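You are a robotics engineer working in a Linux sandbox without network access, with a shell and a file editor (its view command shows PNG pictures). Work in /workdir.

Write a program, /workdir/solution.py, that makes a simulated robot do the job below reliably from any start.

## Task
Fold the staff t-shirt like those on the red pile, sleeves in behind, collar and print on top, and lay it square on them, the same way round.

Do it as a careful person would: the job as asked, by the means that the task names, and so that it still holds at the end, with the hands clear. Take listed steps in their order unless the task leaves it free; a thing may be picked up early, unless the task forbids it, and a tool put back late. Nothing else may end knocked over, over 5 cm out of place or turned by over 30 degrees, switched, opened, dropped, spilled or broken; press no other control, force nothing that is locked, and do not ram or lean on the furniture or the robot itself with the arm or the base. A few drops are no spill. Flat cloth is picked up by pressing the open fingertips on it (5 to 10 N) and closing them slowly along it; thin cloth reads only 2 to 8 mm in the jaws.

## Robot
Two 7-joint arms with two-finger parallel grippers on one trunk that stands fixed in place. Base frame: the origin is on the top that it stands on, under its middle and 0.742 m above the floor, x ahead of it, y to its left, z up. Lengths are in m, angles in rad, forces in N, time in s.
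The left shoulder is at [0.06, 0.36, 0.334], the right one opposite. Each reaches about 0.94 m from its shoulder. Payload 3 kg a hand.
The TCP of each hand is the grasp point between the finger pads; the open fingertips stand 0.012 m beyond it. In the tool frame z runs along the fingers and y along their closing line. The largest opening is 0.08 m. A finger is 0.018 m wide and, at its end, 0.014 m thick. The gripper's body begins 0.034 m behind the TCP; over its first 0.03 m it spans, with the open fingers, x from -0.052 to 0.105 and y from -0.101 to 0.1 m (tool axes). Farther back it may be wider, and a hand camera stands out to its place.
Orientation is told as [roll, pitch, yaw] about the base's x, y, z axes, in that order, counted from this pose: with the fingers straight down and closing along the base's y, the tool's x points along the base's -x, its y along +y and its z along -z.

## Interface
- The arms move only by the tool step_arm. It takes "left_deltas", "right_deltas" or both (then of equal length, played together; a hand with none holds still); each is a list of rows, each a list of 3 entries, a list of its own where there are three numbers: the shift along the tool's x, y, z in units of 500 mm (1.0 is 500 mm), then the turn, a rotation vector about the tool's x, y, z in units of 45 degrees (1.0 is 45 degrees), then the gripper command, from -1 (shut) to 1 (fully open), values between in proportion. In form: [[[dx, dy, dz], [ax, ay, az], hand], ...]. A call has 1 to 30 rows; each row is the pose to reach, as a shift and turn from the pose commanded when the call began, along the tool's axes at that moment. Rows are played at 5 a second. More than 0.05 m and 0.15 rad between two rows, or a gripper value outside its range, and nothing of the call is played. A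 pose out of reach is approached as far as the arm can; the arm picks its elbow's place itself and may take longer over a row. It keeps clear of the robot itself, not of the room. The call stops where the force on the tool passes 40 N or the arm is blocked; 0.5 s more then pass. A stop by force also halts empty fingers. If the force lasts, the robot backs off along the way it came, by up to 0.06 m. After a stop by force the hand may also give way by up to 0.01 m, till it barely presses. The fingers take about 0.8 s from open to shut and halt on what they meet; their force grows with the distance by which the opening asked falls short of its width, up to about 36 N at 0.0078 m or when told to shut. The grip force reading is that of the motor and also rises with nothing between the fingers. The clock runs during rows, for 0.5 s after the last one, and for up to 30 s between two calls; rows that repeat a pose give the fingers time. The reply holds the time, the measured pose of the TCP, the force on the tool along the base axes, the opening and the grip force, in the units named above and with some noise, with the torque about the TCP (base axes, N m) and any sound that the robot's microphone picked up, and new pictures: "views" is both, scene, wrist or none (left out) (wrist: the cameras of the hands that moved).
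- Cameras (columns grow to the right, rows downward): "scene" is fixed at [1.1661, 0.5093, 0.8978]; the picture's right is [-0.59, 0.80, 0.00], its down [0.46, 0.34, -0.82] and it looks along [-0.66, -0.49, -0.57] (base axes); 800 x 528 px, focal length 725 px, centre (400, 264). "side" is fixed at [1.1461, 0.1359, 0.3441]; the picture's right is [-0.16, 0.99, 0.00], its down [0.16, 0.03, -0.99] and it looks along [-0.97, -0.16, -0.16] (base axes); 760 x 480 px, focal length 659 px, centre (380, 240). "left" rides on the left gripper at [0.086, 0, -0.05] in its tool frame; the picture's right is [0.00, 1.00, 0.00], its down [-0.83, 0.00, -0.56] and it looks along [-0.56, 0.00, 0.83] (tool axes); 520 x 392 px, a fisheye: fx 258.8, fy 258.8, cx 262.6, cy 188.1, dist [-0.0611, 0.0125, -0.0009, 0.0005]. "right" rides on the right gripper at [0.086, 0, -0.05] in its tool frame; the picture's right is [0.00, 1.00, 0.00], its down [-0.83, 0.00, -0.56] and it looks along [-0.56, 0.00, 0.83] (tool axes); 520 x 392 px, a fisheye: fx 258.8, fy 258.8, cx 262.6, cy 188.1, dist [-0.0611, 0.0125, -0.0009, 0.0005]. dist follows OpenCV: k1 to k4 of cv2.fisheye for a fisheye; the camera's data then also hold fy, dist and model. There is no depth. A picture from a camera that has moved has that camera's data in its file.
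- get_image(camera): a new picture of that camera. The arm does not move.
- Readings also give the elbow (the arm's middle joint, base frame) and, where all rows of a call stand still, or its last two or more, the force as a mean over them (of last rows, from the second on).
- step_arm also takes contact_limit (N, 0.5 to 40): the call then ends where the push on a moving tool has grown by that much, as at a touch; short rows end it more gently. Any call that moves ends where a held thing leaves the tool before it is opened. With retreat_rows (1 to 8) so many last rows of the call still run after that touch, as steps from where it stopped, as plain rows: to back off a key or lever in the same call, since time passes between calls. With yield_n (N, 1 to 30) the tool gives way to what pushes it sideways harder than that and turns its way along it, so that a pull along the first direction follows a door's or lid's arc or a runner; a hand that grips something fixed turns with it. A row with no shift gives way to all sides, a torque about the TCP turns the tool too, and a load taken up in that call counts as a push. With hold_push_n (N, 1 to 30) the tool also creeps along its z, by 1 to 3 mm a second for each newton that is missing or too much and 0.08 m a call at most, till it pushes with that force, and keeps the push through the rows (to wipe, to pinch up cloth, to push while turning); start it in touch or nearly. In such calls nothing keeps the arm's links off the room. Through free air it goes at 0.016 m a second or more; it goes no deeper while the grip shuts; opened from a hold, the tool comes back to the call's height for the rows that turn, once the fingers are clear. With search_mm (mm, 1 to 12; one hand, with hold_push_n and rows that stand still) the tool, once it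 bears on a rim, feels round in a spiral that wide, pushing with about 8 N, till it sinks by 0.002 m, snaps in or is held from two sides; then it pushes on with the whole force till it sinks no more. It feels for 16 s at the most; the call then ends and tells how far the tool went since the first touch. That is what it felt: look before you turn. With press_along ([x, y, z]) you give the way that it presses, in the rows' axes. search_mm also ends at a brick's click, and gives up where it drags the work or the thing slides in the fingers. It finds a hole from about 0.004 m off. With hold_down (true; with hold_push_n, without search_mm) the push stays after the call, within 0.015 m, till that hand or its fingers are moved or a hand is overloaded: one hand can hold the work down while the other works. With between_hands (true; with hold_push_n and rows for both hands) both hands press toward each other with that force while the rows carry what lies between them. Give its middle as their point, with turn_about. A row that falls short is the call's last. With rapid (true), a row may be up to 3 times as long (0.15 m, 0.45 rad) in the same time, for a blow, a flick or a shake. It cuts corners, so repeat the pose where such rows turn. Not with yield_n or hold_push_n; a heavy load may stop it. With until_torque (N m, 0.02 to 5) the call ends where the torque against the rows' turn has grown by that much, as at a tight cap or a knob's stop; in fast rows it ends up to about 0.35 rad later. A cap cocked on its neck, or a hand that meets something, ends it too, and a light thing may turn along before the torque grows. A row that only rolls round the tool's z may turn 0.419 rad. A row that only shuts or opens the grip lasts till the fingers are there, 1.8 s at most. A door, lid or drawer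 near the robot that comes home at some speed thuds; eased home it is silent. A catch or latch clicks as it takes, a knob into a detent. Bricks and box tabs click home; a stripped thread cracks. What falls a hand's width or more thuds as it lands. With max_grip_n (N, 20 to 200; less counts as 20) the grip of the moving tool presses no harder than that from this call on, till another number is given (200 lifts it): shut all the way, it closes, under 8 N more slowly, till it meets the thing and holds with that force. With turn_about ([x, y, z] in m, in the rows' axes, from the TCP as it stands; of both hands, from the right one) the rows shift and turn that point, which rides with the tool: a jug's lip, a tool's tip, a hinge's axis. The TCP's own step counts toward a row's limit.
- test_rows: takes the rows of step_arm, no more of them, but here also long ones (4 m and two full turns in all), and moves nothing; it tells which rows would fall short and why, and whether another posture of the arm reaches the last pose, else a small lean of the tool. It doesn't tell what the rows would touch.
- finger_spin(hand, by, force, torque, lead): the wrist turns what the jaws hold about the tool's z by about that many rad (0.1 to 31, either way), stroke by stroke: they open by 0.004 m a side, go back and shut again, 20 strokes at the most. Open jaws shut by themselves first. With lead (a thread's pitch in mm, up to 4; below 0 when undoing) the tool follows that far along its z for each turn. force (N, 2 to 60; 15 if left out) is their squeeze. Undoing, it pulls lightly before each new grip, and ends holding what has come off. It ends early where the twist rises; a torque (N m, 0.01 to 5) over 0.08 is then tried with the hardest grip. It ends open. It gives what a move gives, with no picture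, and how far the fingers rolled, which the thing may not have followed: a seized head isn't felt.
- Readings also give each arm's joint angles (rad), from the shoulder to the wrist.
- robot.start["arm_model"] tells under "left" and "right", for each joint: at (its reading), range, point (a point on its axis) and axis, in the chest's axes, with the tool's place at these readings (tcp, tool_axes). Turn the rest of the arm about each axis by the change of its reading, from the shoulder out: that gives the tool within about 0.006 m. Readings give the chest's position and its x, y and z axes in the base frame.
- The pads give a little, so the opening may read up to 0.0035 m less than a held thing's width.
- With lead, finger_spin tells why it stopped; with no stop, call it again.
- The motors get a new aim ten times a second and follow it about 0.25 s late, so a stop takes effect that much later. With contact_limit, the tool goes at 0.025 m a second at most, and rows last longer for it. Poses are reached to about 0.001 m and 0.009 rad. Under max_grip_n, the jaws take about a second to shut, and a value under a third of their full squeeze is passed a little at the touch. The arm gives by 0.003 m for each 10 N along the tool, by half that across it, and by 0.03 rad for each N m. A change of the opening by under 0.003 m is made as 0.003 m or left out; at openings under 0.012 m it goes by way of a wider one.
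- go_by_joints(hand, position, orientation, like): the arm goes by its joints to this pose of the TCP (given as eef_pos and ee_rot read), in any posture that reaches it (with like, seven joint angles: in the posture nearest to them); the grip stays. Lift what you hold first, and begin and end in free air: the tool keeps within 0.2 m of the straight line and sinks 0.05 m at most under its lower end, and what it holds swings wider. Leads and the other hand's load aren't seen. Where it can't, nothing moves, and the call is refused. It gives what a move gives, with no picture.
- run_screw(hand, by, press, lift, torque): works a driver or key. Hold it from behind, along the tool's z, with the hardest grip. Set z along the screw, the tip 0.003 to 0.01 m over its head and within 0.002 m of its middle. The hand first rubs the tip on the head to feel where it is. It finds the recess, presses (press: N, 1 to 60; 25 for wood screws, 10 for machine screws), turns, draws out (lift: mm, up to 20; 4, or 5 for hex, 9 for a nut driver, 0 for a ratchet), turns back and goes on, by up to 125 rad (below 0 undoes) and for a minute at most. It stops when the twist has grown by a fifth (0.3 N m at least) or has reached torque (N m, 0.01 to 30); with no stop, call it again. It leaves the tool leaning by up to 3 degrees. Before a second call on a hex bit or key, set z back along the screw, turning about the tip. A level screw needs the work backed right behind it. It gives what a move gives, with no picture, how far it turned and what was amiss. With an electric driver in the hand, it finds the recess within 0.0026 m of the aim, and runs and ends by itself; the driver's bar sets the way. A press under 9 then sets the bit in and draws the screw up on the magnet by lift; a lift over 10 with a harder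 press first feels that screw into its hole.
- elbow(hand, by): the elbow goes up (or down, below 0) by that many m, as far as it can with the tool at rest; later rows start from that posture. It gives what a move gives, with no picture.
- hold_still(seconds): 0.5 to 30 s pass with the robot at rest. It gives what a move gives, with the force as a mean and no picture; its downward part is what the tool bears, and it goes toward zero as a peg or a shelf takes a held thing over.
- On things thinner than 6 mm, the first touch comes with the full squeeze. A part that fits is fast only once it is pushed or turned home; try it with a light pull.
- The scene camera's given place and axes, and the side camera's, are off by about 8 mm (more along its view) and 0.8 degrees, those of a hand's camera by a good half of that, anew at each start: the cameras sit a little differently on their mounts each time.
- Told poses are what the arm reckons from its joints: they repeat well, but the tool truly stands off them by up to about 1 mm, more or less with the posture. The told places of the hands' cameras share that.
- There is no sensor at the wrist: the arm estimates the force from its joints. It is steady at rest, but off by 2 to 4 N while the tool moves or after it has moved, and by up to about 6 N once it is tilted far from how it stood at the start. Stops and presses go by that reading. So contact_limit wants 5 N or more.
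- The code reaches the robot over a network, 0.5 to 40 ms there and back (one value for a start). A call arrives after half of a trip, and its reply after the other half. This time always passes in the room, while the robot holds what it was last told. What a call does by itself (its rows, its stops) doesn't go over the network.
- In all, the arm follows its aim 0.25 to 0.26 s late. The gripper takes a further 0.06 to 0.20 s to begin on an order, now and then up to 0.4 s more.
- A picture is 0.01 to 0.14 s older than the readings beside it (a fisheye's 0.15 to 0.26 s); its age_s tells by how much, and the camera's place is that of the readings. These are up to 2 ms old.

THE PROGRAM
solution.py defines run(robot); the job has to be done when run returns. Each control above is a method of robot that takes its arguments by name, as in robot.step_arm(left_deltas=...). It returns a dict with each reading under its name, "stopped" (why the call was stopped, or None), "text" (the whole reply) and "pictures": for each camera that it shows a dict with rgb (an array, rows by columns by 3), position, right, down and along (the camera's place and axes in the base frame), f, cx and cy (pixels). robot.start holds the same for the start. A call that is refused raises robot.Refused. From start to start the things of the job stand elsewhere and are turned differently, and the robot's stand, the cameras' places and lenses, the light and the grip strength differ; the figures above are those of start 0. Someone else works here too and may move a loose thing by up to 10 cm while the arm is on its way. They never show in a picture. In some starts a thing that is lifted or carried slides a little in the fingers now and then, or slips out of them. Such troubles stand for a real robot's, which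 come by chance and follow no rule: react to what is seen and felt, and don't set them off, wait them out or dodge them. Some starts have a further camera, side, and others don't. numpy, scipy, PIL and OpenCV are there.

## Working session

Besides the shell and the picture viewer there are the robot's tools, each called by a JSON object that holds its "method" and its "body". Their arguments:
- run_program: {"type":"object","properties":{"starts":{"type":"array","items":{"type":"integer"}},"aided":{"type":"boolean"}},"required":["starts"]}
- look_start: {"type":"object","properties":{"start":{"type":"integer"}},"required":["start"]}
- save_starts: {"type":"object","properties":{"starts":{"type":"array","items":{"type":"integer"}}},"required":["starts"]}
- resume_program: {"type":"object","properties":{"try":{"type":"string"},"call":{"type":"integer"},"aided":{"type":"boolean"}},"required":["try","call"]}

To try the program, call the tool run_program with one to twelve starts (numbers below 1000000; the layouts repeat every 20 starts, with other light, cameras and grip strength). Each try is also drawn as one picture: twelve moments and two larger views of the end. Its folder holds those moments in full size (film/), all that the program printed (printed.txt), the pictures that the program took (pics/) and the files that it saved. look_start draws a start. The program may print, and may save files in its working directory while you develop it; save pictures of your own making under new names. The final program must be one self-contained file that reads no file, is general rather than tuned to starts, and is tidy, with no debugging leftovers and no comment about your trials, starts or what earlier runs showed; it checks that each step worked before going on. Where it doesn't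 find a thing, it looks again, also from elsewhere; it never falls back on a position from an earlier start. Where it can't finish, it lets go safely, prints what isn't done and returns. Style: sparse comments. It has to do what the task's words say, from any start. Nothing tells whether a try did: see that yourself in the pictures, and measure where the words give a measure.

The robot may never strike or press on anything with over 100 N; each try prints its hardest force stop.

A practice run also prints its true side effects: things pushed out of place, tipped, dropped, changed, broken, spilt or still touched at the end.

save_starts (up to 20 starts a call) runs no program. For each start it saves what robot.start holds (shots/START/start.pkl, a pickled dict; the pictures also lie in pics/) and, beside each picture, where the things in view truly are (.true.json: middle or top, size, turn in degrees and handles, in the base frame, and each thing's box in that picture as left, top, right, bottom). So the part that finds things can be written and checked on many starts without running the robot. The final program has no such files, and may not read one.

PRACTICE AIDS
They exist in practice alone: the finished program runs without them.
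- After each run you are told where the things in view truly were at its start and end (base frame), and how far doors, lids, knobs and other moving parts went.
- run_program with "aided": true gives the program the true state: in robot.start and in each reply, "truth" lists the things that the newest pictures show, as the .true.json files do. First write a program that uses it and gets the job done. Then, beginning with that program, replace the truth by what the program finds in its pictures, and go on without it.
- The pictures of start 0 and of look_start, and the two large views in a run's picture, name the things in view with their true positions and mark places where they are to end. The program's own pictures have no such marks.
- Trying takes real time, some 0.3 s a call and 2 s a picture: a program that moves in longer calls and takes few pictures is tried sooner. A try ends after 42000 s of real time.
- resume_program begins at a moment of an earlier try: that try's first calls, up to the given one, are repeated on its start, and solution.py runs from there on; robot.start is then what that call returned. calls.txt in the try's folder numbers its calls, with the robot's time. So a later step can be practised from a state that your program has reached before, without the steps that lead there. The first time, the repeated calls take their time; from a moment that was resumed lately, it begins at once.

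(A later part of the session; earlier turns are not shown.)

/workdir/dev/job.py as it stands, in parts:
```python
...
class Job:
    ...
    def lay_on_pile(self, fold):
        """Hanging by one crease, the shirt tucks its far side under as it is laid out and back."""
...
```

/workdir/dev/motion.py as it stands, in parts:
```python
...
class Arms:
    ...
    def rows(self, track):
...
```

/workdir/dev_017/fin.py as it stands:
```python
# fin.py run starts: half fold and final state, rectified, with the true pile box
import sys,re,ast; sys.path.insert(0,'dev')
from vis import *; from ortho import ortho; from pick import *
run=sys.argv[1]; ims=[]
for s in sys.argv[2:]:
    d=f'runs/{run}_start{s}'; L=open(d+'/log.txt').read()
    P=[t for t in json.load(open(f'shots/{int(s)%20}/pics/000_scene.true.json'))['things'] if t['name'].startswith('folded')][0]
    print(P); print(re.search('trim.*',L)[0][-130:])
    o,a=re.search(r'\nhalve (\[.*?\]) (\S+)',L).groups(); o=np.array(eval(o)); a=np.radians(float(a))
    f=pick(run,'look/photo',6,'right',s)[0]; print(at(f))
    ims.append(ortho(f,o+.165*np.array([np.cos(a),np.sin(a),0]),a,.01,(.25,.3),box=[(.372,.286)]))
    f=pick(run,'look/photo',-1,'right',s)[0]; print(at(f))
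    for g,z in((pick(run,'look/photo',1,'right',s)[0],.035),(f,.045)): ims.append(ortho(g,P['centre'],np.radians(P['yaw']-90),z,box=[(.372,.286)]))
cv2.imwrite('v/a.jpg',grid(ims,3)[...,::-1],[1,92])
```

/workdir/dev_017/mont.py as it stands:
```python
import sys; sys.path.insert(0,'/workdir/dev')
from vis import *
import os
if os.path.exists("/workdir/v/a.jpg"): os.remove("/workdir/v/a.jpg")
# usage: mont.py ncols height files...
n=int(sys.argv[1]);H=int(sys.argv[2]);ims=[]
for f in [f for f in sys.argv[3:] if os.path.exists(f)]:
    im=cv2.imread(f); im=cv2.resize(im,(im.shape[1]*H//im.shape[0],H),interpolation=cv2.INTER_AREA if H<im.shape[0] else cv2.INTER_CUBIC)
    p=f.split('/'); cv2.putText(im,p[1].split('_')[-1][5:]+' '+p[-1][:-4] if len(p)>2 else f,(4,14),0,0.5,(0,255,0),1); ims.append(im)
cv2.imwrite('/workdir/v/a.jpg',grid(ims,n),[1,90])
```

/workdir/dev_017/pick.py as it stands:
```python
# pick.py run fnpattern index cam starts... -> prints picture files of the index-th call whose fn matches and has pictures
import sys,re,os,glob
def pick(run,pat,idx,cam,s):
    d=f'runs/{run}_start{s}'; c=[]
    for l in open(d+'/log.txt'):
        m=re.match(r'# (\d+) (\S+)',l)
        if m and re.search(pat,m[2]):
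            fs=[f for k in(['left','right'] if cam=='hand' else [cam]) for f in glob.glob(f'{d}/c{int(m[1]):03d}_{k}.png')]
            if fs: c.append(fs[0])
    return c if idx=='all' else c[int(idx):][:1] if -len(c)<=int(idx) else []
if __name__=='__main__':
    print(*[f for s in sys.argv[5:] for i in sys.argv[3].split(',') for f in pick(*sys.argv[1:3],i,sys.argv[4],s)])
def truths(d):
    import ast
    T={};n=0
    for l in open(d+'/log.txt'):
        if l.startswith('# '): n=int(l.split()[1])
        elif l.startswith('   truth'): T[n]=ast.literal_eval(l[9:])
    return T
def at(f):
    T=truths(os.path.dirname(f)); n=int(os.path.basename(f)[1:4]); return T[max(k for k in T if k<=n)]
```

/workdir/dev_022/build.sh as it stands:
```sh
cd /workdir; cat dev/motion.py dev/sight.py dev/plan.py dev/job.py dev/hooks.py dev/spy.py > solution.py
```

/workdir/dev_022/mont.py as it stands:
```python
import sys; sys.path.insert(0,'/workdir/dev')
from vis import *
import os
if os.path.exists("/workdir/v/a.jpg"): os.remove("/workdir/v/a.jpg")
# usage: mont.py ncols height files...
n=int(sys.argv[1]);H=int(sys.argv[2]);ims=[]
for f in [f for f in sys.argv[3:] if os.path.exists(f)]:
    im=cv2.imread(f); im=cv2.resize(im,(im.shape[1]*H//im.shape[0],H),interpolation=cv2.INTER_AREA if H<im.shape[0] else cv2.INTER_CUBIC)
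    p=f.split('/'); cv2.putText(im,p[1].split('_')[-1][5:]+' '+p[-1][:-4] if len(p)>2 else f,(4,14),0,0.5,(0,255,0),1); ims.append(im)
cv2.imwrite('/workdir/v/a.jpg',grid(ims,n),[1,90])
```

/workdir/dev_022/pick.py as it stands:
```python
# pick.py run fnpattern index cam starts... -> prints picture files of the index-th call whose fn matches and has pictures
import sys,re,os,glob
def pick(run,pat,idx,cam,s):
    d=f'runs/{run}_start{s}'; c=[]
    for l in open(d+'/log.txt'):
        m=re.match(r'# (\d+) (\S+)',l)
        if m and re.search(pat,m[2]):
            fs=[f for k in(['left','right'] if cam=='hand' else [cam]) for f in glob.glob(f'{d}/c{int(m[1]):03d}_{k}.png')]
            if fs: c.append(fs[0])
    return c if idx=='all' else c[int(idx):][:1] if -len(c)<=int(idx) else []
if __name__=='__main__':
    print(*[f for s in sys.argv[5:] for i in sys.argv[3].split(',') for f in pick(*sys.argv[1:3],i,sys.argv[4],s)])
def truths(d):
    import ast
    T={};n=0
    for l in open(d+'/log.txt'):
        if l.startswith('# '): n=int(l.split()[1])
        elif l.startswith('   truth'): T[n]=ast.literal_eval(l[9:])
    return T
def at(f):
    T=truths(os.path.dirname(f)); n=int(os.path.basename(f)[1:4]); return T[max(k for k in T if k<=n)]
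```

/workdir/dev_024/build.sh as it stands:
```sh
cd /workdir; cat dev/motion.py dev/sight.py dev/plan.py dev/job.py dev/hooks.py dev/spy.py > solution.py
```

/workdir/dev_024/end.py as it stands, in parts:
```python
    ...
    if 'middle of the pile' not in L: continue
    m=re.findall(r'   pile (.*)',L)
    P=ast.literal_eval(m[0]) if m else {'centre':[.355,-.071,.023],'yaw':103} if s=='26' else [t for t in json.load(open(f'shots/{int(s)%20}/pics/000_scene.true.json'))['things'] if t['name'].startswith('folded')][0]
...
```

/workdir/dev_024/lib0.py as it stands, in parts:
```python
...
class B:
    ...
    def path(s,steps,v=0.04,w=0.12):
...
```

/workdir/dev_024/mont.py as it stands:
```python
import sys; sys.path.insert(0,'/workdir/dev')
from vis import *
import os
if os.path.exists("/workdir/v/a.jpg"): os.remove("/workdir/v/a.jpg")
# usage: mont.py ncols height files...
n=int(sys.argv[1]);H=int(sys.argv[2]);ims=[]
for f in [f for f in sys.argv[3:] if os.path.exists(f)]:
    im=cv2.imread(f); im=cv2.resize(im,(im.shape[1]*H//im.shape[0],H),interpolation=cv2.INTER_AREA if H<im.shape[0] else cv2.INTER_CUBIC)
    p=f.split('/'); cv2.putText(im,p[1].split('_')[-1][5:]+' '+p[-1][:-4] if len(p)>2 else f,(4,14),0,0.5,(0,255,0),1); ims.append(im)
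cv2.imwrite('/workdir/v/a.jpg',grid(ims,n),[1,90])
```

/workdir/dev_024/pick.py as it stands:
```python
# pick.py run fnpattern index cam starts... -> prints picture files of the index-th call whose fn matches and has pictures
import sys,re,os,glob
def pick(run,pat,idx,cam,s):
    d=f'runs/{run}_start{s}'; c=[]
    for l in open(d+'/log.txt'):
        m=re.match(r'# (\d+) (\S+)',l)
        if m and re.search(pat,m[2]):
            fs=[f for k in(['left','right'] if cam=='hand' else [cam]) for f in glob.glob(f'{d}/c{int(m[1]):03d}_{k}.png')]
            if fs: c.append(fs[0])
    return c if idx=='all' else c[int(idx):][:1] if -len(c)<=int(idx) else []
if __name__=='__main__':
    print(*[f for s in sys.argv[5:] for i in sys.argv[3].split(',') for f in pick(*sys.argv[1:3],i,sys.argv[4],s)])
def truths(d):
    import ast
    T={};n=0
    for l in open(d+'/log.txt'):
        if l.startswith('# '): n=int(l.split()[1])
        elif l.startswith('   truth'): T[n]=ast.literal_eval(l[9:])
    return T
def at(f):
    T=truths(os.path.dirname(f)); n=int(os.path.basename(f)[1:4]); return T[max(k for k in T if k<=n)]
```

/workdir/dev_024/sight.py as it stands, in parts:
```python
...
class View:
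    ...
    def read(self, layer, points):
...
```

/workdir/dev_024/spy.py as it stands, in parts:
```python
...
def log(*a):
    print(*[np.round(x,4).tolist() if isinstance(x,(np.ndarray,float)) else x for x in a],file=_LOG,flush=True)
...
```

```bash
cd /workdir; sed -i 's/, run_up={"left": edges.*else {})$/)/' dev/job.py; sh dev/build.sh; python3 dev/fake.py 5 1 2>&1 | cut -c1-200; FAR=1 python3 dev/fake.py 17 2>&1 | cut -c1-200; grep -v 'truth' /tmp/fk/log.txt | grep -A1 'put_pile_back/slide' | cut -c1-120 | tail -12
```

```text
5 178 82 14.2
1 164 74 14.6
17 208 89 16.7
# 111 put_pile_back/slide_pile t 191.1 l[0.417, -0.137, 0.174] w0.08   
   state ([0.85, 0.32, 0.11, 2.33, 0.12, -0.05, -3.18], [0.0, 0.0, 0.0]) ([-0.37, -0.36, -0.42, 2.35, -0.16, 1.13, -1.0]
# 112 put_pile_back/slide_pile t 197.4 l[0.52, -0.258, 0.014] w0.08 ['left']  
   state ([0.88, 1.04, -0.03, 1.52, -0.63, -0.03, -2.49], [0.0, 0.0, 0.0]) ([-0.37, -0.36, -0.42, 2.35, -0.16, 1.13, -1.
# 113 put_pile_back/slide_pile t 198.1 l[0.497, -0.231, 0.029] w0.08   
   state ([0.95, 0.93, -0.12, 1.7, -0.67, -0.12, -2.41], [0.0, 0.0, 0.0]) ([-0.37, -0.36, -0.42, 2.35, -0.16, 1.13, -1.0
```

{"method": "run_program", "body": {"starts": [77,117,65,61,69,62,70,78,67,75,63,68], "aided": true}}

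```text
start 77: the program ran to its end; ended at 263 s after 93 calls; force stops 1, the hardest at 40 N; side effects: none; picture: runs/027_start77/film.png
truly, at the start (base frame, m): staff t-shirt middle [0.408, -0.066, 0.036], its own corners (two of the hem, then the upper outer ends) [[0.485, -0.121, -0.003], [0.388, -0.074, -0.006], [0.551, -0.023, 0.004], [0.422, -0.157, -0.007]], the middle of its top edge [0.346, 0.03, -0.003], 12% lying open; folded staff t-shirt middle [0.623, -0.375, 0.021], turned 131.0 degrees; folded staff t-shirt middle [0.623, -0.367, 0.002], turned 129.0 degrees
truly, at the end (base frame, m): staff t-shirt middle [0.637, -0.362, 0.043], its own corners (two of the hem, then the upper outer ends) [[0.545, -0.426, 0.033], [0.527, -0.413, 0.037], [0.618, -0.443, 0.044], [0.555, -0.362, 0.032]], the middle of its top edge [0.505, -0.49, 0.033], 28% lying open

start 117: the program ran to its end; ended at 245 s after 87 calls; force stops 0; side effects: none; picture: runs/027_start117/film.png
truly, at the start (base frame, m): staff t-shirt middle [0.408, -0.066, 0.037], its own corners (two of the hem, then the upper outer ends) [[0.485, -0.121, -0.002], [0.388, -0.074, -0.005], [0.551, -0.023, 0.005], [0.422, -0.157, -0.005]], the middle of its top edge [0.346, 0.03, -0.002], 12% lying open; folded staff t-shirt middle [0.623, -0.375, 0.023], turned 131.0 degrees; folded staff t-shirt middle [0.623, -0.367, 0.004], turned 129.0 degrees
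truly, at the end (base frame, m): staff t-shirt middle [0.646, -0.36, 0.044], its own corners (two of the hem, then the upper outer ends) [[0.57, -0.448, 0.034], [0.527, -0.424, 0.036], [0.615, -0.426, 0.043], [0.563, -0.367, 0.034]], the middle of its top edge [0.529, -0.499, 0.035], 29% lying open

start 65: the program ran to its end; ended at 369 s after 144 calls; force stops 0; side effects: none; picture: runs/027_start65/film.png
truly, at the start (base frame, m): staff t-shirt middle [0.421, -0.047, 0.039], its own corners (two of the hem, then the upper outer ends) [[0.351, 0.016, 0.0], [0.443, -0.042, -0.003], [0.274, -0.074, 0.007], [0.418, 0.045, -0.004]], the middle of its top edge [0.472, -0.149, 0.0], 12% lying open; folded staff t-shirt middle [0.56, -0.357, 0.024], turned 132.0 degrees; folded staff t-shirt middle [0.56, -0.349, 0.005], turned 130.0 degrees
truly, at the end (base frame, m): staff t-shirt middle [0.349, -0.041, 0.027], its own corners (two of the hem, then the upper outer ends) [[0.356, -0.029, 0.009], [0.226, -0.166, 0.004], [0.456, 0.03, 0.0], [0.316, -0.145, 0.002]], the middle of its top edge [0.413, -0.095, 0.027], 18% lying open
Attempt 1: the chest does not lie flat.
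Attempt 2: the hem does not lie straight.
Attempt 3: the shirt is not in the fingers.
Attempt 4: the shirt is not in the fingers.
Attempt 5: the shirt is not in the fingers.
Not done: the shirt does not lie neatly folded on the pile.

start 61: the program ran to its end; ended at 201 s after 76 calls; force stops 0; side effects: none; picture: runs/027_start61/film.png
truly, at the start (base frame, m): staff t-shirt middle [0.405, 0.124, 0.04], its own corners (two of the hem, then the upper outer ends) [[0.393, 0.218, 0.001], [0.424, 0.114, -0.002], [0.276, 0.199, 0.008], [0.462, 0.196, -0.003]], the middle of its top edge [0.377, 0.013, 0.001], 12% lying open; folded staff t-shirt middle [0.348, -0.193, 0.026], turned 82.0 degrees; folded staff t-shirt middle [0.355, -0.188, 0.006], turned 79.0 degrees
truly, at the end (base frame, m): staff t-shirt middle [0.359, -0.201, 0.046], its own corners (two of the hem, then the upper outer ends) [[0.233, -0.191, 0.037], [0.258, -0.132, 0.04], [0.298, -0.225, 0.052], [0.316, -0.144, 0.036]], the middle of its top edge [0.178, -0.168, 0.037], 30% lying open; folded staff t-shirt middle [0.348, -0.192, 0.026], turned 82.0 degrees; folded staff t-shirt middle [0.355, -0.187, 0.006], turned 79.0 degrees

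start 69: the program ran to its end; ended at 189 s after 76 calls; force stops 0; side effects: none; picture: runs/027_start69/film.png
truly, at the start (base frame, m): staff t-shirt middle [0.424, 0.104, 0.034], its own corners (two of the hem, then the upper outer ends) [[0.421, 0.198, -0.005], [0.442, 0.092, -0.008], [0.303, 0.192, 0.002], [0.488, 0.169, -0.009]], the middle of its top edge [0.384, -0.004, -0.005], 12% lying open; folded staff t-shirt middle [0.355, -0.214, 0.02], turned 81.0 degrees; folded staff t-shirt middle [0.361, -0.209, 0.0], turned 79.0 degrees
truly, at the end (base frame, m): staff t-shirt middle [0.368, -0.218, 0.04], its own corners (two of the hem, then the upper outer ends) [[0.262, -0.203, 0.034], [0.262, -0.149, 0.037], [0.294, -0.247, 0.045], [0.316, -0.154, 0.03]], the middle of its top edge [0.18, -0.179, 0.031], 30% lying open; folded staff t-shirt middle [0.355, -0.214, 0.02], turned 81.0 degrees; folded staff t-shirt middle [0.361, -0.209, 0.0], turned 79.0 degrees

start 62: the program ran to its end; ended at 450 s after 180 calls; force stops 1, the hardest at 48 N; side effects: none; picture: runs/027_start62/film.png
truly, at the start (base frame, m): staff t-shirt middle [0.311, 0.008, 0.038], its own corners (two of the hem, then the upper outer ends) [[0.233, 0.062, -0.001], [0.331, 0.015, -0.004], [0.168, -0.036, 0.006], [0.297, 0.098, -0.005]], the middle of its top edge [0.374, -0.088, -0.001], 12% lying open; folded staff t-shirt middle [0.545, -0.277, 0.024], turned 153.0 degrees; folded staff t-shirt middle [0.542, -0.27, 0.004], turned 150.0 degrees
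truly, at the end (base frame, m): staff t-shirt middle [0.509, -0.142, 0.032], its own corners (two of the hem, then the upper outer ends) [[0.34, -0.299, -0.004], [0.772, -0.359, -0.016], [0.657, -0.293, 0.065], [0.318, 0.11, 0.005]], the middle of its top edge [0.481, -0.089, 0.019], 33% lying open
Attempt 1: FORCED the shirt sticks out over the pile.
Attempt 2: the shirt did not spread out.
Attempt 3: a shoulder is tucked under.
Attempt 4: the shirt did not spread out.
Attempt 5: the shirt did not spread out.
Not done: the shirt does not lie neatly folded on the pile.

start 70: the program ran to its end; ended at 204 s after 77 calls; force stops 0; side effects: none; picture: runs/027_start70/film.png
truly, at the start (base frame, m): staff t-shirt middle [0.314, 0.011, 0.036], its own corners (two of the hem, then the upper outer ends) [[0.237, 0.065, -0.003], [0.335, 0.018, -0.006], [0.172, -0.034, 0.004], [0.3, 0.101, -0.007]], the middle of its top edge [0.377, -0.085, -0.003], 12% lying open; folded staff t-shirt middle [0.54, -0.328, 0.021], turned 136.0 degrees; folded staff t-shirt middle [0.539, -0.32, 0.002], turned 134.0 degrees
truly, at the end (base frame, m): staff t-shirt middle [0.546, -0.317, 0.045], its own corners (two of the hem, then the upper outer ends) [[0.461, -0.399, 0.039], [0.447, -0.36, 0.036], [0.539, -0.395, 0.048], [0.48, -0.335, 0.032]], the middle of its top edge [0.426, -0.457, 0.033], 28% lying open; folded staff t-shirt middle [0.539, -0.328, 0.021], turned 136.0 degrees; folded staff t-shirt middle [0.539, -0.32, 0.002], turned 133.0 degrees

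start 78: the program ran to its end; ended at 206 s after 76 calls; force stops 0; side effects: none; picture: runs/027_start78/film.png
truly, at the start (base frame, m): staff t-shirt middle [0.444, 0.007, 0.041], its own corners (two of the hem, then the upper outer ends) [[0.387, 0.083, 0.002], [0.466, 0.008, -0.002], [0.294, 0.01, 0.008], [0.459, 0.098, -0.002]], the middle of its top edge [0.474, -0.103, 0.002], 12% lying open; folded staff t-shirt middle [0.515, -0.31, 0.026], turned 128.0 degrees; folded staff t-shirt middle [0.516, -0.301, 0.007], turned 126.0 degrees
truly, at the end (base frame, m): staff t-shirt middle [0.535, -0.295, 0.047], its own corners (two of the hem, then the upper outer ends) [[0.46, -0.366, 0.04], [0.423, -0.329, 0.041], [0.51, -0.367, 0.054], [0.457, -0.295, 0.037]], the middle of its top edge [0.388, -0.405, 0.038], 30% lying open; folded staff t-shirt middle [0.515, -0.309, 0.026], turned 128.0 degrees; folded staff t-shirt middle [0.516, -0.301, 0.007], turned 126.0 degrees

start 67: the program ran to its end; ended at 215 s after 81 calls; force stops 1, the hardest at 40 N; side effects: none; picture: runs/027_start67/film.png
truly, at the start (base frame, m): staff t-shirt middle [0.398, -0.067, 0.035], its own corners (two of the hem, then the upper outer ends) [[0.471, -0.126, -0.004], [0.377, -0.073, -0.007], [0.543, -0.032, 0.003], [0.406, -0.158, -0.008]], the middle of its top edge [0.341, 0.033, -0.004], 12% lying open; folded staff t-shirt middle [0.58, -0.358, 0.021], turned 154.0 degrees; folded staff t-shirt middle [0.577, -0.35, 0.001], turned 152.0 degrees
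truly, at the end (base frame, m): staff t-shirt middle [0.582, -0.345, 0.044], its own corners (two of the hem, then the upper outer ends) [[0.52, -0.445, 0.032], [0.493, -0.423, 0.041], [0.596, -0.418, 0.039], [0.51, -0.394, 0.031]], the middle of its top edge [0.506, -0.51, 0.032], 29% lying open; folded staff t-shirt middle [0.58, -0.358, 0.021], turned 154.0 degrees; folded staff t-shirt middle [0.577, -0.35, 0.001], turned 152.0 degrees

start 75: the program ran to its end; ended at 426 s after 168 calls; force stops 0; side effects: none; picture: runs/027_start75/film.png
truly, at the start (base frame, m): staff t-shirt middle [0.374, 0.199, 0.036], its own corners (two of the hem, then the upper outer ends) [[0.345, 0.288, -0.003], [0.395, 0.192, -0.007], [0.233, 0.248, 0.003], [0.417, 0.28, -0.007]], the middle of its top edge [0.368, 0.084, -0.003], 12% lying open; folded staff t-shirt middle [0.329, -0.141, 0.021], turned 117.0 degrees; folded staff t-shirt middle [0.331, -0.133, 0.002], turned 115.0 degrees
truly, at the end (base frame, m): staff t-shirt middle [0.343, -0.133, 0.043], its own corners (two of the hem, then the upper outer ends) [[0.248, -0.194, 0.042], [0.228, -0.145, 0.046], [0.289, -0.205, 0.044], [0.265, -0.109, 0.033]], the middle of its top edge [0.178, -0.212, 0.033], 29% lying open; folded staff t-shirt middle [0.323, -0.144, 0.021], turned 118.0 degrees; folded staff t-shirt middle [0.325, -0.136, 0.002], turned 115.0 degrees
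Attempt 1: FORCED the halved shirt is not as long as the pile.
Attempt 2: a shoulder is tucked under.
Attempt 3: a shoulder is tucked under.

start 63: the program ran to its end; ended at 193 s after 76 calls; force stops 0; side effects: none; picture: runs/027_start63/film.png
truly, at the start (base frame, m): staff t-shirt middle [0.396, 0.178, 0.04], its own corners (two of the hem, then the upper outer ends) [[0.373, 0.27, 0.001], [0.417, 0.17, -0.002], [0.259, 0.237, 0.008], [0.444, 0.256, -0.002]], the middle of its top edge [0.382, 0.065, 0.001], 12% lying open; folded staff t-shirt middle [0.344, -0.167, 0.026], turned 89.0 degrees; folded staff t-shirt middle [0.349, -0.161, 0.007], turned 86.0 degrees
truly, at the end (base frame, m): staff t-shirt middle [0.356, -0.168, 0.048], its own corners (two of the hem, then the upper outer ends) [[0.223, -0.178, 0.037], [0.24, -0.138, 0.038], [0.293, -0.199, 0.056], [0.304, -0.107, 0.037]], the middle of its top edge [0.175, -0.162, 0.038], 29% lying open; folded staff t-shirt middle [0.344, -0.167, 0.026], turned 89.0 degrees; folded staff t-shirt middle [0.349, -0.161, 0.007], turned 86.0 degrees

start 68: the program ran to its end; ended at 203 s after 82 calls; force stops 0; side effects: none; picture: runs/027_start68/film.png
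truly, at the start (base frame, m): staff t-shirt middle [0.376, 0.064, 0.036], its own corners (two of the hem, then the upper outer ends) [[0.398, -0.028, -0.003], [0.356, 0.072, -0.006], [0.512, 0.002, 0.004], [0.327, -0.013, -0.007]], the middle of its top edge [0.392, 0.177, -0.003], 12% lying open; folded staff t-shirt middle [0.399, -0.299, 0.022], turned 89.0 degrees; folded staff t-shirt middle [0.404, -0.293, 0.002], turned 87.0 degrees
truly, at the end (base frame, m): staff t-shirt middle [0.407, -0.296, 0.044], its own corners (two of the hem, then the upper outer ends) [[0.291, -0.297, 0.036], [0.289, -0.238, 0.035], [0.339, -0.312, 0.05], [0.375, -0.278, 0.033]], the middle of its top edge [0.237, -0.306, 0.033], 29% lying open; folded staff t-shirt middle [0.399, -0.299, 0.022], turned 89.0 degrees; folded staff t-shirt middle [0.404, -0.293, 0.002], turned 87.0 degrees
```

```bash
cd /workdir
cat > dev/sum.sh <<'E'
for d in $(ls -d runs/$1_start* | sort -V); do echo -n "${d#*start}: "; grep -E '^(slope|span|SETBACK|MISSED|hem|slid|insist|Traceback)|passed its limit|REFUSED|blocked' $d/log.txt | sed -E 's/^# ([0-9]+) (\S+).*(limit at [0-9]+ N|REFUSED|blocked).*/!!\1 \2 \3/; s/^insist the [a-z ]*(\[[^]]*\]|[0-9.]+).*/\1/; s/^(hem \[[^]]*\]).*/\1/; s/SETBACK/\n   SB/; s/0\./\./g' | cut -c1-70 | tr '\n' ';' | sed 's/;   SB/\n   SB/g'; echo; done
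E
sh dev/sum.sh 027; sed -i "s/m=re.findall(r'   pile (.\*)',L)/m=re.findall(r'   pile (.*)',L[:L.index('middle of the pile')])[::-1]/" dev/end.py; python3 dev/end.py 027 | grep -v H0; python3 dev/fin.py 027 end
```

```text
61: span .6899;slope .3881;hem [.059, .24];[.0, .0];[.0019, .0052];.005;[.003, .0077];[.009, .025, -.0035, .0185];
62: span .6916;slope .4035;hem [.035, .224];[.0, .0];[.0093, .0047];.013;[.0047, .006];[.017, .004, .0075, .0205];
   SB 0 FORCED the shirt sticks out over the pile;MISSED right;span .4264;span .7362;
   SB 1 the shirt did not spread out;span .7539;slope .1548;
   SB 2 a shoulder is tucked under;span .7519;
   SB 3 the shirt did not spread out;span .7345;
   SB 4 the shirt did not spread out;!!178 let_go/set_jaws limit at 48 N;
63: span .687;slope .4072;hem [.053, .234];[.0, .0];[.0019, .004];.008;[.0015, .008];[.009, .011, .0015, .0215];
65: span .6946;slope .405;hem [.073, .259];[.001, .0];[.026, .018];
   SB 0 the chest does not lie flat;span .4483;span .7315;slope .3484;hem [nan, nan];[.025, .025];
   SB 1 the hem does not lie straight;span .4797;
   SB 2 the shirt is not in the fingers;
   SB 3 the shirt is not in the fingers;
   SB 4 the shirt is not in the fingers;!!141 let_go blocked;
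67: span .7021;slope .4008;hem [.086, .249];[.014, .0];[.0046, .0014];.007;MISSED right;!!75 fold_shirt/pat_corners limit at 40 N;[.0028, .0117];[.009, .01, .0135, .0225];
68: span .7027;slope .4279;hem [.068, .22];[.0, .0];[.0214, .0059];.015;[.0181, .0002];[.019, .018, -.0035, .0165];
69: span .686;slope .417;hem [.082, .235];[.01, .0];[.0024, .0057];.008;[.0017, .0054];[.013, .013, .0065, .0225];
70: span .697;slope .4135;hem [.065, .219];[.0, .0];[.0019, .0024];.01;[.0022, .0093];[.006, .006, .0075, .0145];
75: span .7092;slope .4152;hem [.048, .241];[.0, .0];[.0056, .0181];.005;
   SB 0 FORCED the halved shirt is not as long as the pile;span .453;span .7467;slope .0021;
   SB 1 a shoulder is tucked under;span .7437;slope -.0014;
   SB 2 a shoulder is tucked under;span .7389;slope .1381;hem [.041, .229];[.0, .0];[.0028, .0032];.01;[.0012, .0092];[.013, .011, .0045, .0205];
77: slid .1221 [-.001, .123, .245];span .7099;slope .5219;hem [.056, .228];[.0, .0];[.002, .0055];.001;[.0018, .0072];[.007, .005, .0135, .0195];!!83 put_pile_back/slide_pile limit at 40 N;slid .123 [.0038, .0018, .3998];slid .1248 [.0011, -.126, 3.1405];
78: span .6909;slope .4176;hem [.072, .215];[.0, .0];[.0038, .0029];.016;[.0061, .0037];[.007, .014, .0215, .0115];
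117: slid .1221 [-.0006, .1241, .1513];span .7152;slope .5201;hem [.044, .229];[.0, .0];[.0015, .0063];.004;[.0022, .009];[.008, .013, .0095, .0085];slid .1241 [.0143, -.1326, 6.9142];
61 (-16.8,-14.6,0.6) ( 16.7,-15.3,1.7) ( 18.2, 12.1,1.6) (-15.7, 13.2,0.7) N (-17.2,  0.0,0.1) C (  1.2, -0.7,1.0) top 3.4
62 (-15.9, 14.8,1.0) (-16.2,-13.4,-0.1) ( 16.7,-10.5,1.2) ( 18.4, 14.0,1.8) N (-17.1,  1.0,0.2) C (  1.5,  0.8,1.2) top 4.3
63 (-16.2,-13.7,1.0) ( 16.9,-13.0,1.7) ( 16.8, 13.7,2.2) (-14.8, 13.5,1.7) N (-16.9,  0.2,0.2) C (  1.2, -0.1,1.2) top 3.8
67 (-14.8, 14.5,1.2) (-16.2,-14.2,0.7) ( 18.7, -8.8,2.5) ( 18.3, 13.1,1.6) N (-16.9, -0.0,0.1) C (  1.3,  0.4,1.3) top 4.4
68 (-16.7,-12.5,0.6) ( 15.9,-12.8,2.4) ( 16.7, 12.5,1.8) (-13.6, 14.6,1.1) N (-16.2, -1.0,0.1) C (  0.8,  0.3,1.2) top 4.0
69 (-17.1,-13.7,0.7) ( 16.6,-13.5,2.2) ( 17.7, 13.0,2.0) (-16.2, 13.9,0.5) N (-17.8,  0.7,0.1) C (  1.3, -0.2,1.0) top 3.6
70 (-16.6,-12.7,-0.0) ( 17.7,-10.0,1.9) ( 18.5, 12.8,1.1) (-15.5, 13.6,0.2) N (-17.1, -0.8,0.2) C (  1.3,  0.3,1.4) top 4.3
75 (-15.0, 13.7,1.9) (-15.3,-13.0,1.8) ( 18.3,-12.7,1.7) ( 19.3, 12.6,0.8) N (-16.0,  0.8,0.2) C (  2.3,  0.0,1.2) top 3.4
77 (-16.7,-12.0,1.4) ( 18.2,-10.3,2.2) ( 17.3, 13.3,1.2) (-15.8, 14.1,-0.2) N (-17.1, -0.3,0.1) C (  1.3,  0.1,1.1) top 4.2
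78 (-15.7, 13.7,0.3) (-15.0,-14.4,0.5) ( 20.3,-11.9,1.6) ( 18.3, 13.6,1.9) N (-15.9,  0.3,0.2) C (  2.4, -0.1,1.1) top 3.7
117 (-15.3,-14.8,0.8) ( 18.9,-12.5,1.1) ( 16.4, 14.3,1.0) (-15.5, 13.6,0.3) N (-16.5, -1.3,0.2) C (  1.6, -0.1,1.1) top 3.3
65 IndexError('list index out of range')
```

View /workdir/v/a.jpg

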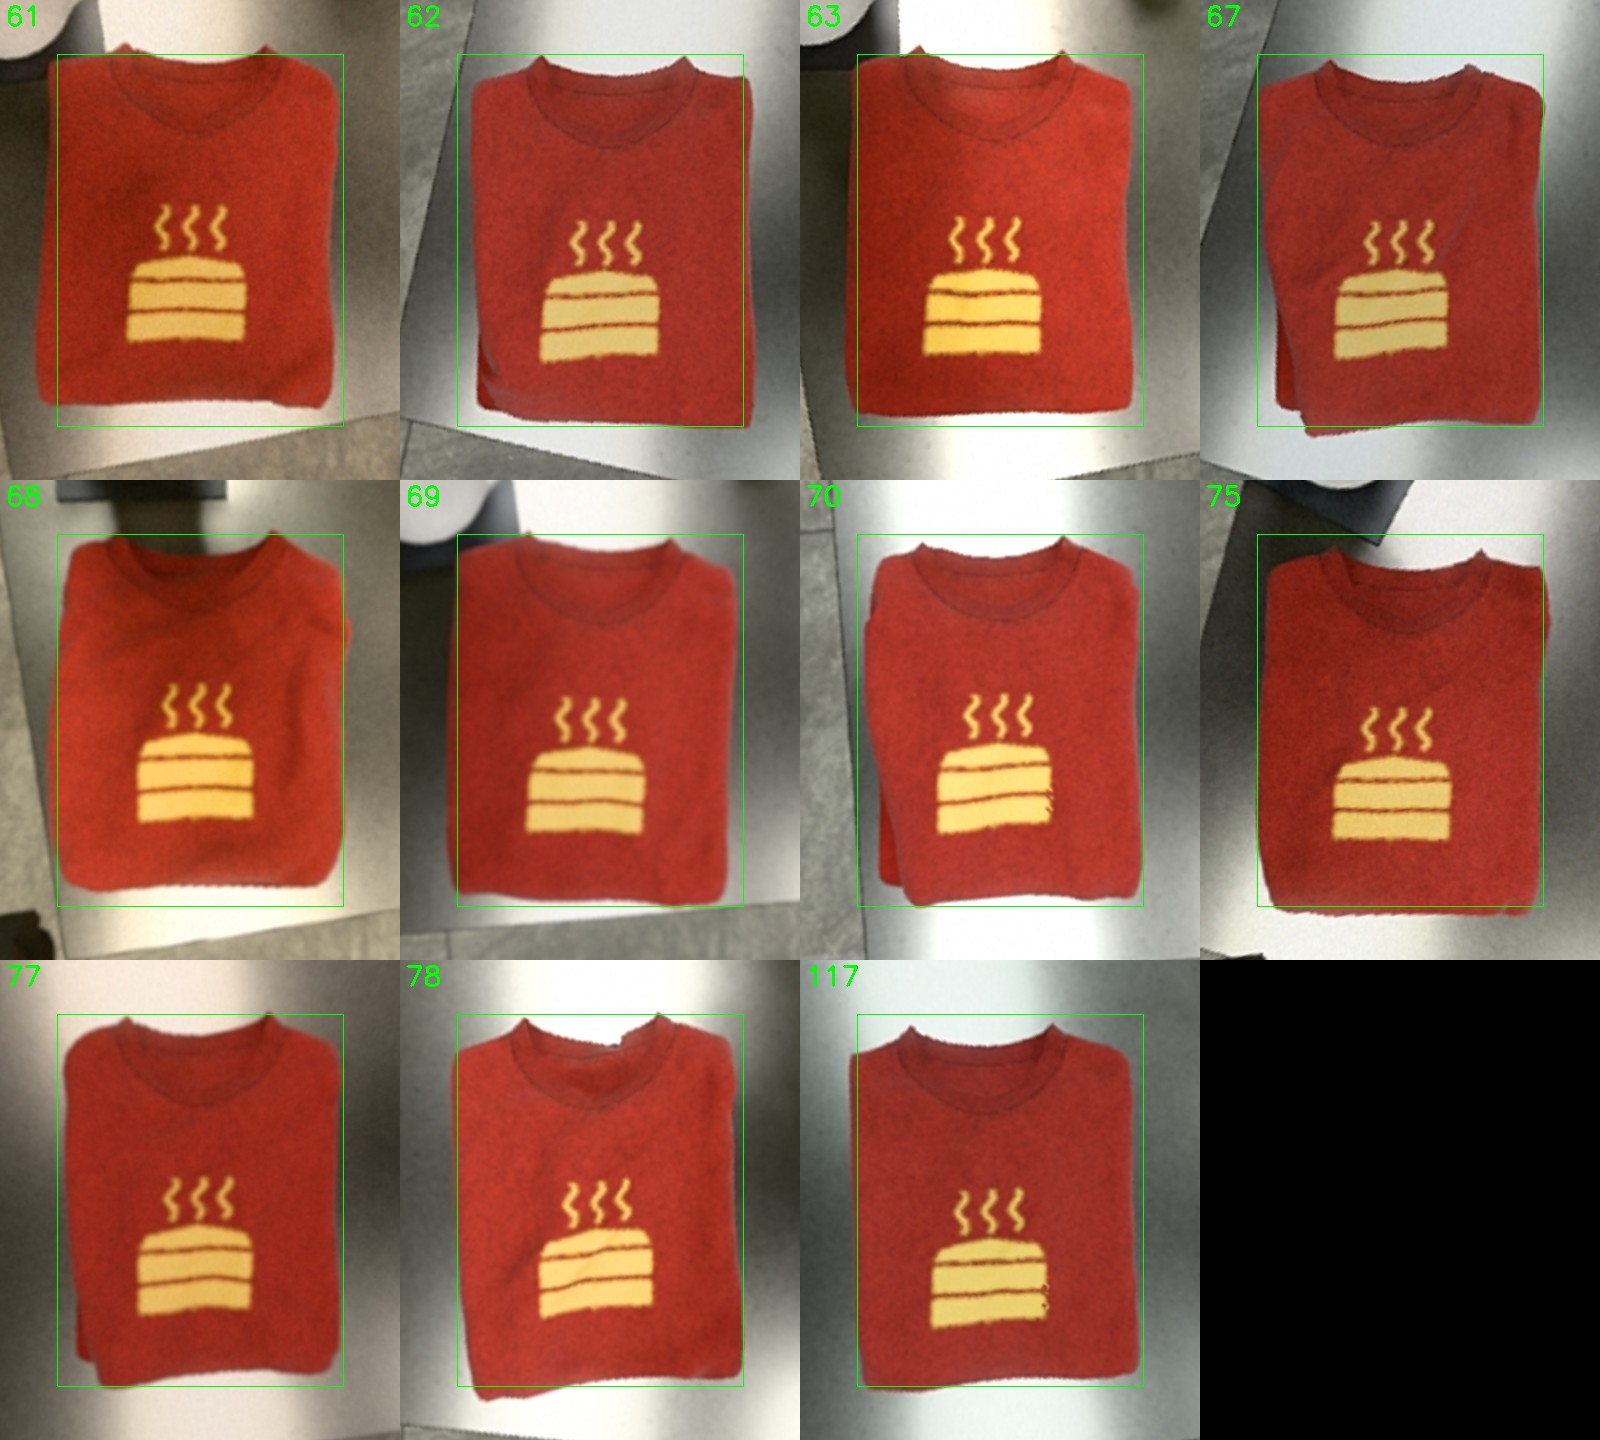

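```bash
cd /workdir; cat > dev/laypics.py <<'E'
import sys,re,glob,subprocess
run=sys.argv[1]; rows=[[],[],[]]
for s in sys.argv[2:]:
    d=f'runs/{run}_start{s}'; L=open(d+'/log.txt').read()
    ns=re.findall(r"# (\d+) fold_shirt/lay_on_pile.*'left'\]",L)[:3]
    for r,n in zip(rows,ns): r.append(f'{d}/c{int(n):03d}_left.png')
subprocess.run(['python3','dev/mont.py',str(len(rows[0])),'300',*sum(rows,[])])
E
python3 dev/laypics.py 027 61 63 67 70 78; python3 - <<'E'
import sys,re,glob,numpy as np; sys.path.insert(0,'dev')
from pick import truths
for run in('024','027'):
  for d in sorted(glob.glob(f'runs/{run}_*')):
    L=open(d+'/log.txt').read(); ms=list(re.finditer(r"# (\d+) fold_shirt/lay_on_pile t \S+ l(\[.*?\]) w(\S+) r(\[.*?\]).*'left'\]",L))[:3]
    if len(ms)<3: continue
    P=eval(re.findall(r'pile (\{.*\})',L[:ms[0].start()])[-1]); a=np.radians(P['yaw']-90); R=np.array([[np.cos(a),np.sin(a),0],[-np.sin(a),np.cos(a),0]]); T=truths(d)
    f=lambda p:'(%5.1f,%5.1f)'%tuple(100*R@(np.array(p)-P['centre']))
    t=T[int(ms[2][1])]; c=max(t['corners'],key=lambda p:(R@p)@[1,-1]); h=T[int(ms[0][1])]
    cr=re.findall(r'\ncrease \[.*?\] (\S+) (\[.*?\]) (\S+) (\[.*?\])',L[:ms[0].start()])[-1]
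    print(d[14:],'far',f(eval(ms[1][2])),f(eval(ms[1][4])),'corner',f(c),'S3',f(t['own_corners'][3]),'H0',f(t['own_corners'][0]),'ang %.1f'%float(cr[0]),cr[3])
E
```

```text
41 far ( 15.7,-13.9) ( -9.0,-13.7) corner ( 16.5,-13.2) S3 ( -4.1,  6.5) H0 (-10.3,  0.8) ang -0.5 [0.353, 0.348, 0.353]
42 far ( 15.2,-14.0) ( -9.7,-13.7) corner ( 16.9,-11.3) S3 ( -4.9,  5.0) H0 (-12.3,  0.5) ang 2.9 [0.305, 0.33, 0.348]
43 far ( 15.2,-14.2) ( -9.8,-13.6) corner ( 14.3,-14.6) S3 ( -3.7,  2.6) H0 (-11.4,  0.4) ang -1.1 [0.335, 0.348, 0.352]
44 far ( 13.0,-14.6) (-12.6,-12.7) corner ( 14.8,-12.8) S3 ( -6.1,  3.7) H0 (-11.8,  1.9) ang 0.6 [0.316, 0.337, 0.355]
49 far ( 15.6,-13.6) ( -9.3,-13.8) corner ( 17.0,-13.0) S3 ( -3.9,  5.6) H0 ( -8.0, -0.5) ang -1.7 [0.311, 0.36, 0.358]
52 far ( 15.4,-13.8) (-10.4,-13.6) corner ( 17.4,-11.2) S3 ( -6.4,  5.9) H0 (-11.8, -0.5) ang 0.1 [0.29, 0.349, 0.354]
53 far ( 15.0,-13.9) ( -8.7,-14.0) corner ( 17.5,-12.2) S3 ( -5.6,  5.1) H0 (-11.7, -1.1) ang 0.5 [0.326, 0.338, 0.347]
56 far ( 14.8,-13.7) ( -9.0,-13.8) corner ( 15.3,-11.4) S3 ( -8.6,  5.6) H0 (-15.5, -4.0) ang 4.6 [0.275, 0.31, 0.337]
57 far ( 15.6,  0.5) ( -8.5,-13.6) corner ( 20.0, -5.2) S3 ( -3.6,  2.5) H0 ( -8.7,  2.8) ang -0.7 [0.287, 0.353, 0.356]
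59 far ( 16.1,-13.8) ( -9.5,-13.7) corner ( 17.4,-10.5) S3 ( -4.2,  4.5) H0 (-11.7,  1.6) ang 1.6 [0.285, 0.344, 0.354]
117 far ( 15.0,-12.4) ( -9.2,-13.6) corner ( 18.9,-12.1) S3 ( -4.6,  5.5) H0 (-10.0, -0.7) ang 1.4 [0.271, 0.338, 0.341]
61 far ( 15.3,-15.2) ( -9.1,-14.0) corner ( 16.8,-15.0) S3 ( -3.8,  4.3) H0 (-11.4, -1.4) ang 1.2 [0.342, 0.34, 0.35]
62 far ( 15.8,-15.2) ( -9.9,-13.8) corner ( 16.4,-10.4) S3 ( -3.9,  4.8) H0 ( -9.0,  1.7) ang -1.0 [0.319, 0.352, 0.358]
63 far ( 14.9,-15.3) ( -9.3,-13.9) corner ( 17.1,-12.8) S3 ( -4.1,  5.9) H0 (-12.1, -1.3) ang 0.9 [0.315, 0.333, 0.337]
67 far ( 15.5,-10.9) ( -9.4,-14.3) corner ( 18.6, -8.6) S3 ( -6.3,  4.7) H0 (-10.6,  1.6) ang 0.3 [0.333, 0.343, 0.352]
68 far ( 13.9,-13.5) (-10.1,-13.7) corner ( 16.0,-12.4) S3 ( -2.4,  2.1) H0 (-10.9,  0.0) ang -1.4 [0.324, 0.328, 0.33]
69 far ( 15.6,-15.3) ( -9.7,-13.8) corner ( 16.7,-13.2) S3 ( -4.8,  5.3) H0 ( -9.4, -0.4) ang -1.3 [0.306, 0.355, 0.353]
70 far ( 15.7,-10.6) ( -8.7,-14.1) corner ( 17.7, -9.9) S3 ( -4.7,  3.8) H0 (-10.5,  0.8) ang 0.5 [0.33, 0.343, 0.355]
75 far ( 16.0,-15.2) ( -8.3,-13.7) corner ( 18.4,-12.4) S3 ( -3.5,  5.8) H0 ( -9.0, -0.9) ang -0.7 [0.335, 0.347, 0.355]
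77 far ( 14.8,-12.5) ( -9.3,-14.0) corner ( 18.2,-10.3) S3 ( -4.7,  5.7) H0 ( -9.9,  1.6) ang 1.3 [0.282, 0.339, 0.344]
78 far ( 16.5,-11.6) ( -8.9,-14.2) corner ( 20.2,-11.6) S3 ( -3.7,  4.7) H0 ( -7.8, -1.1) ang -0.6 [0.349, 0.358, 0.361]
```

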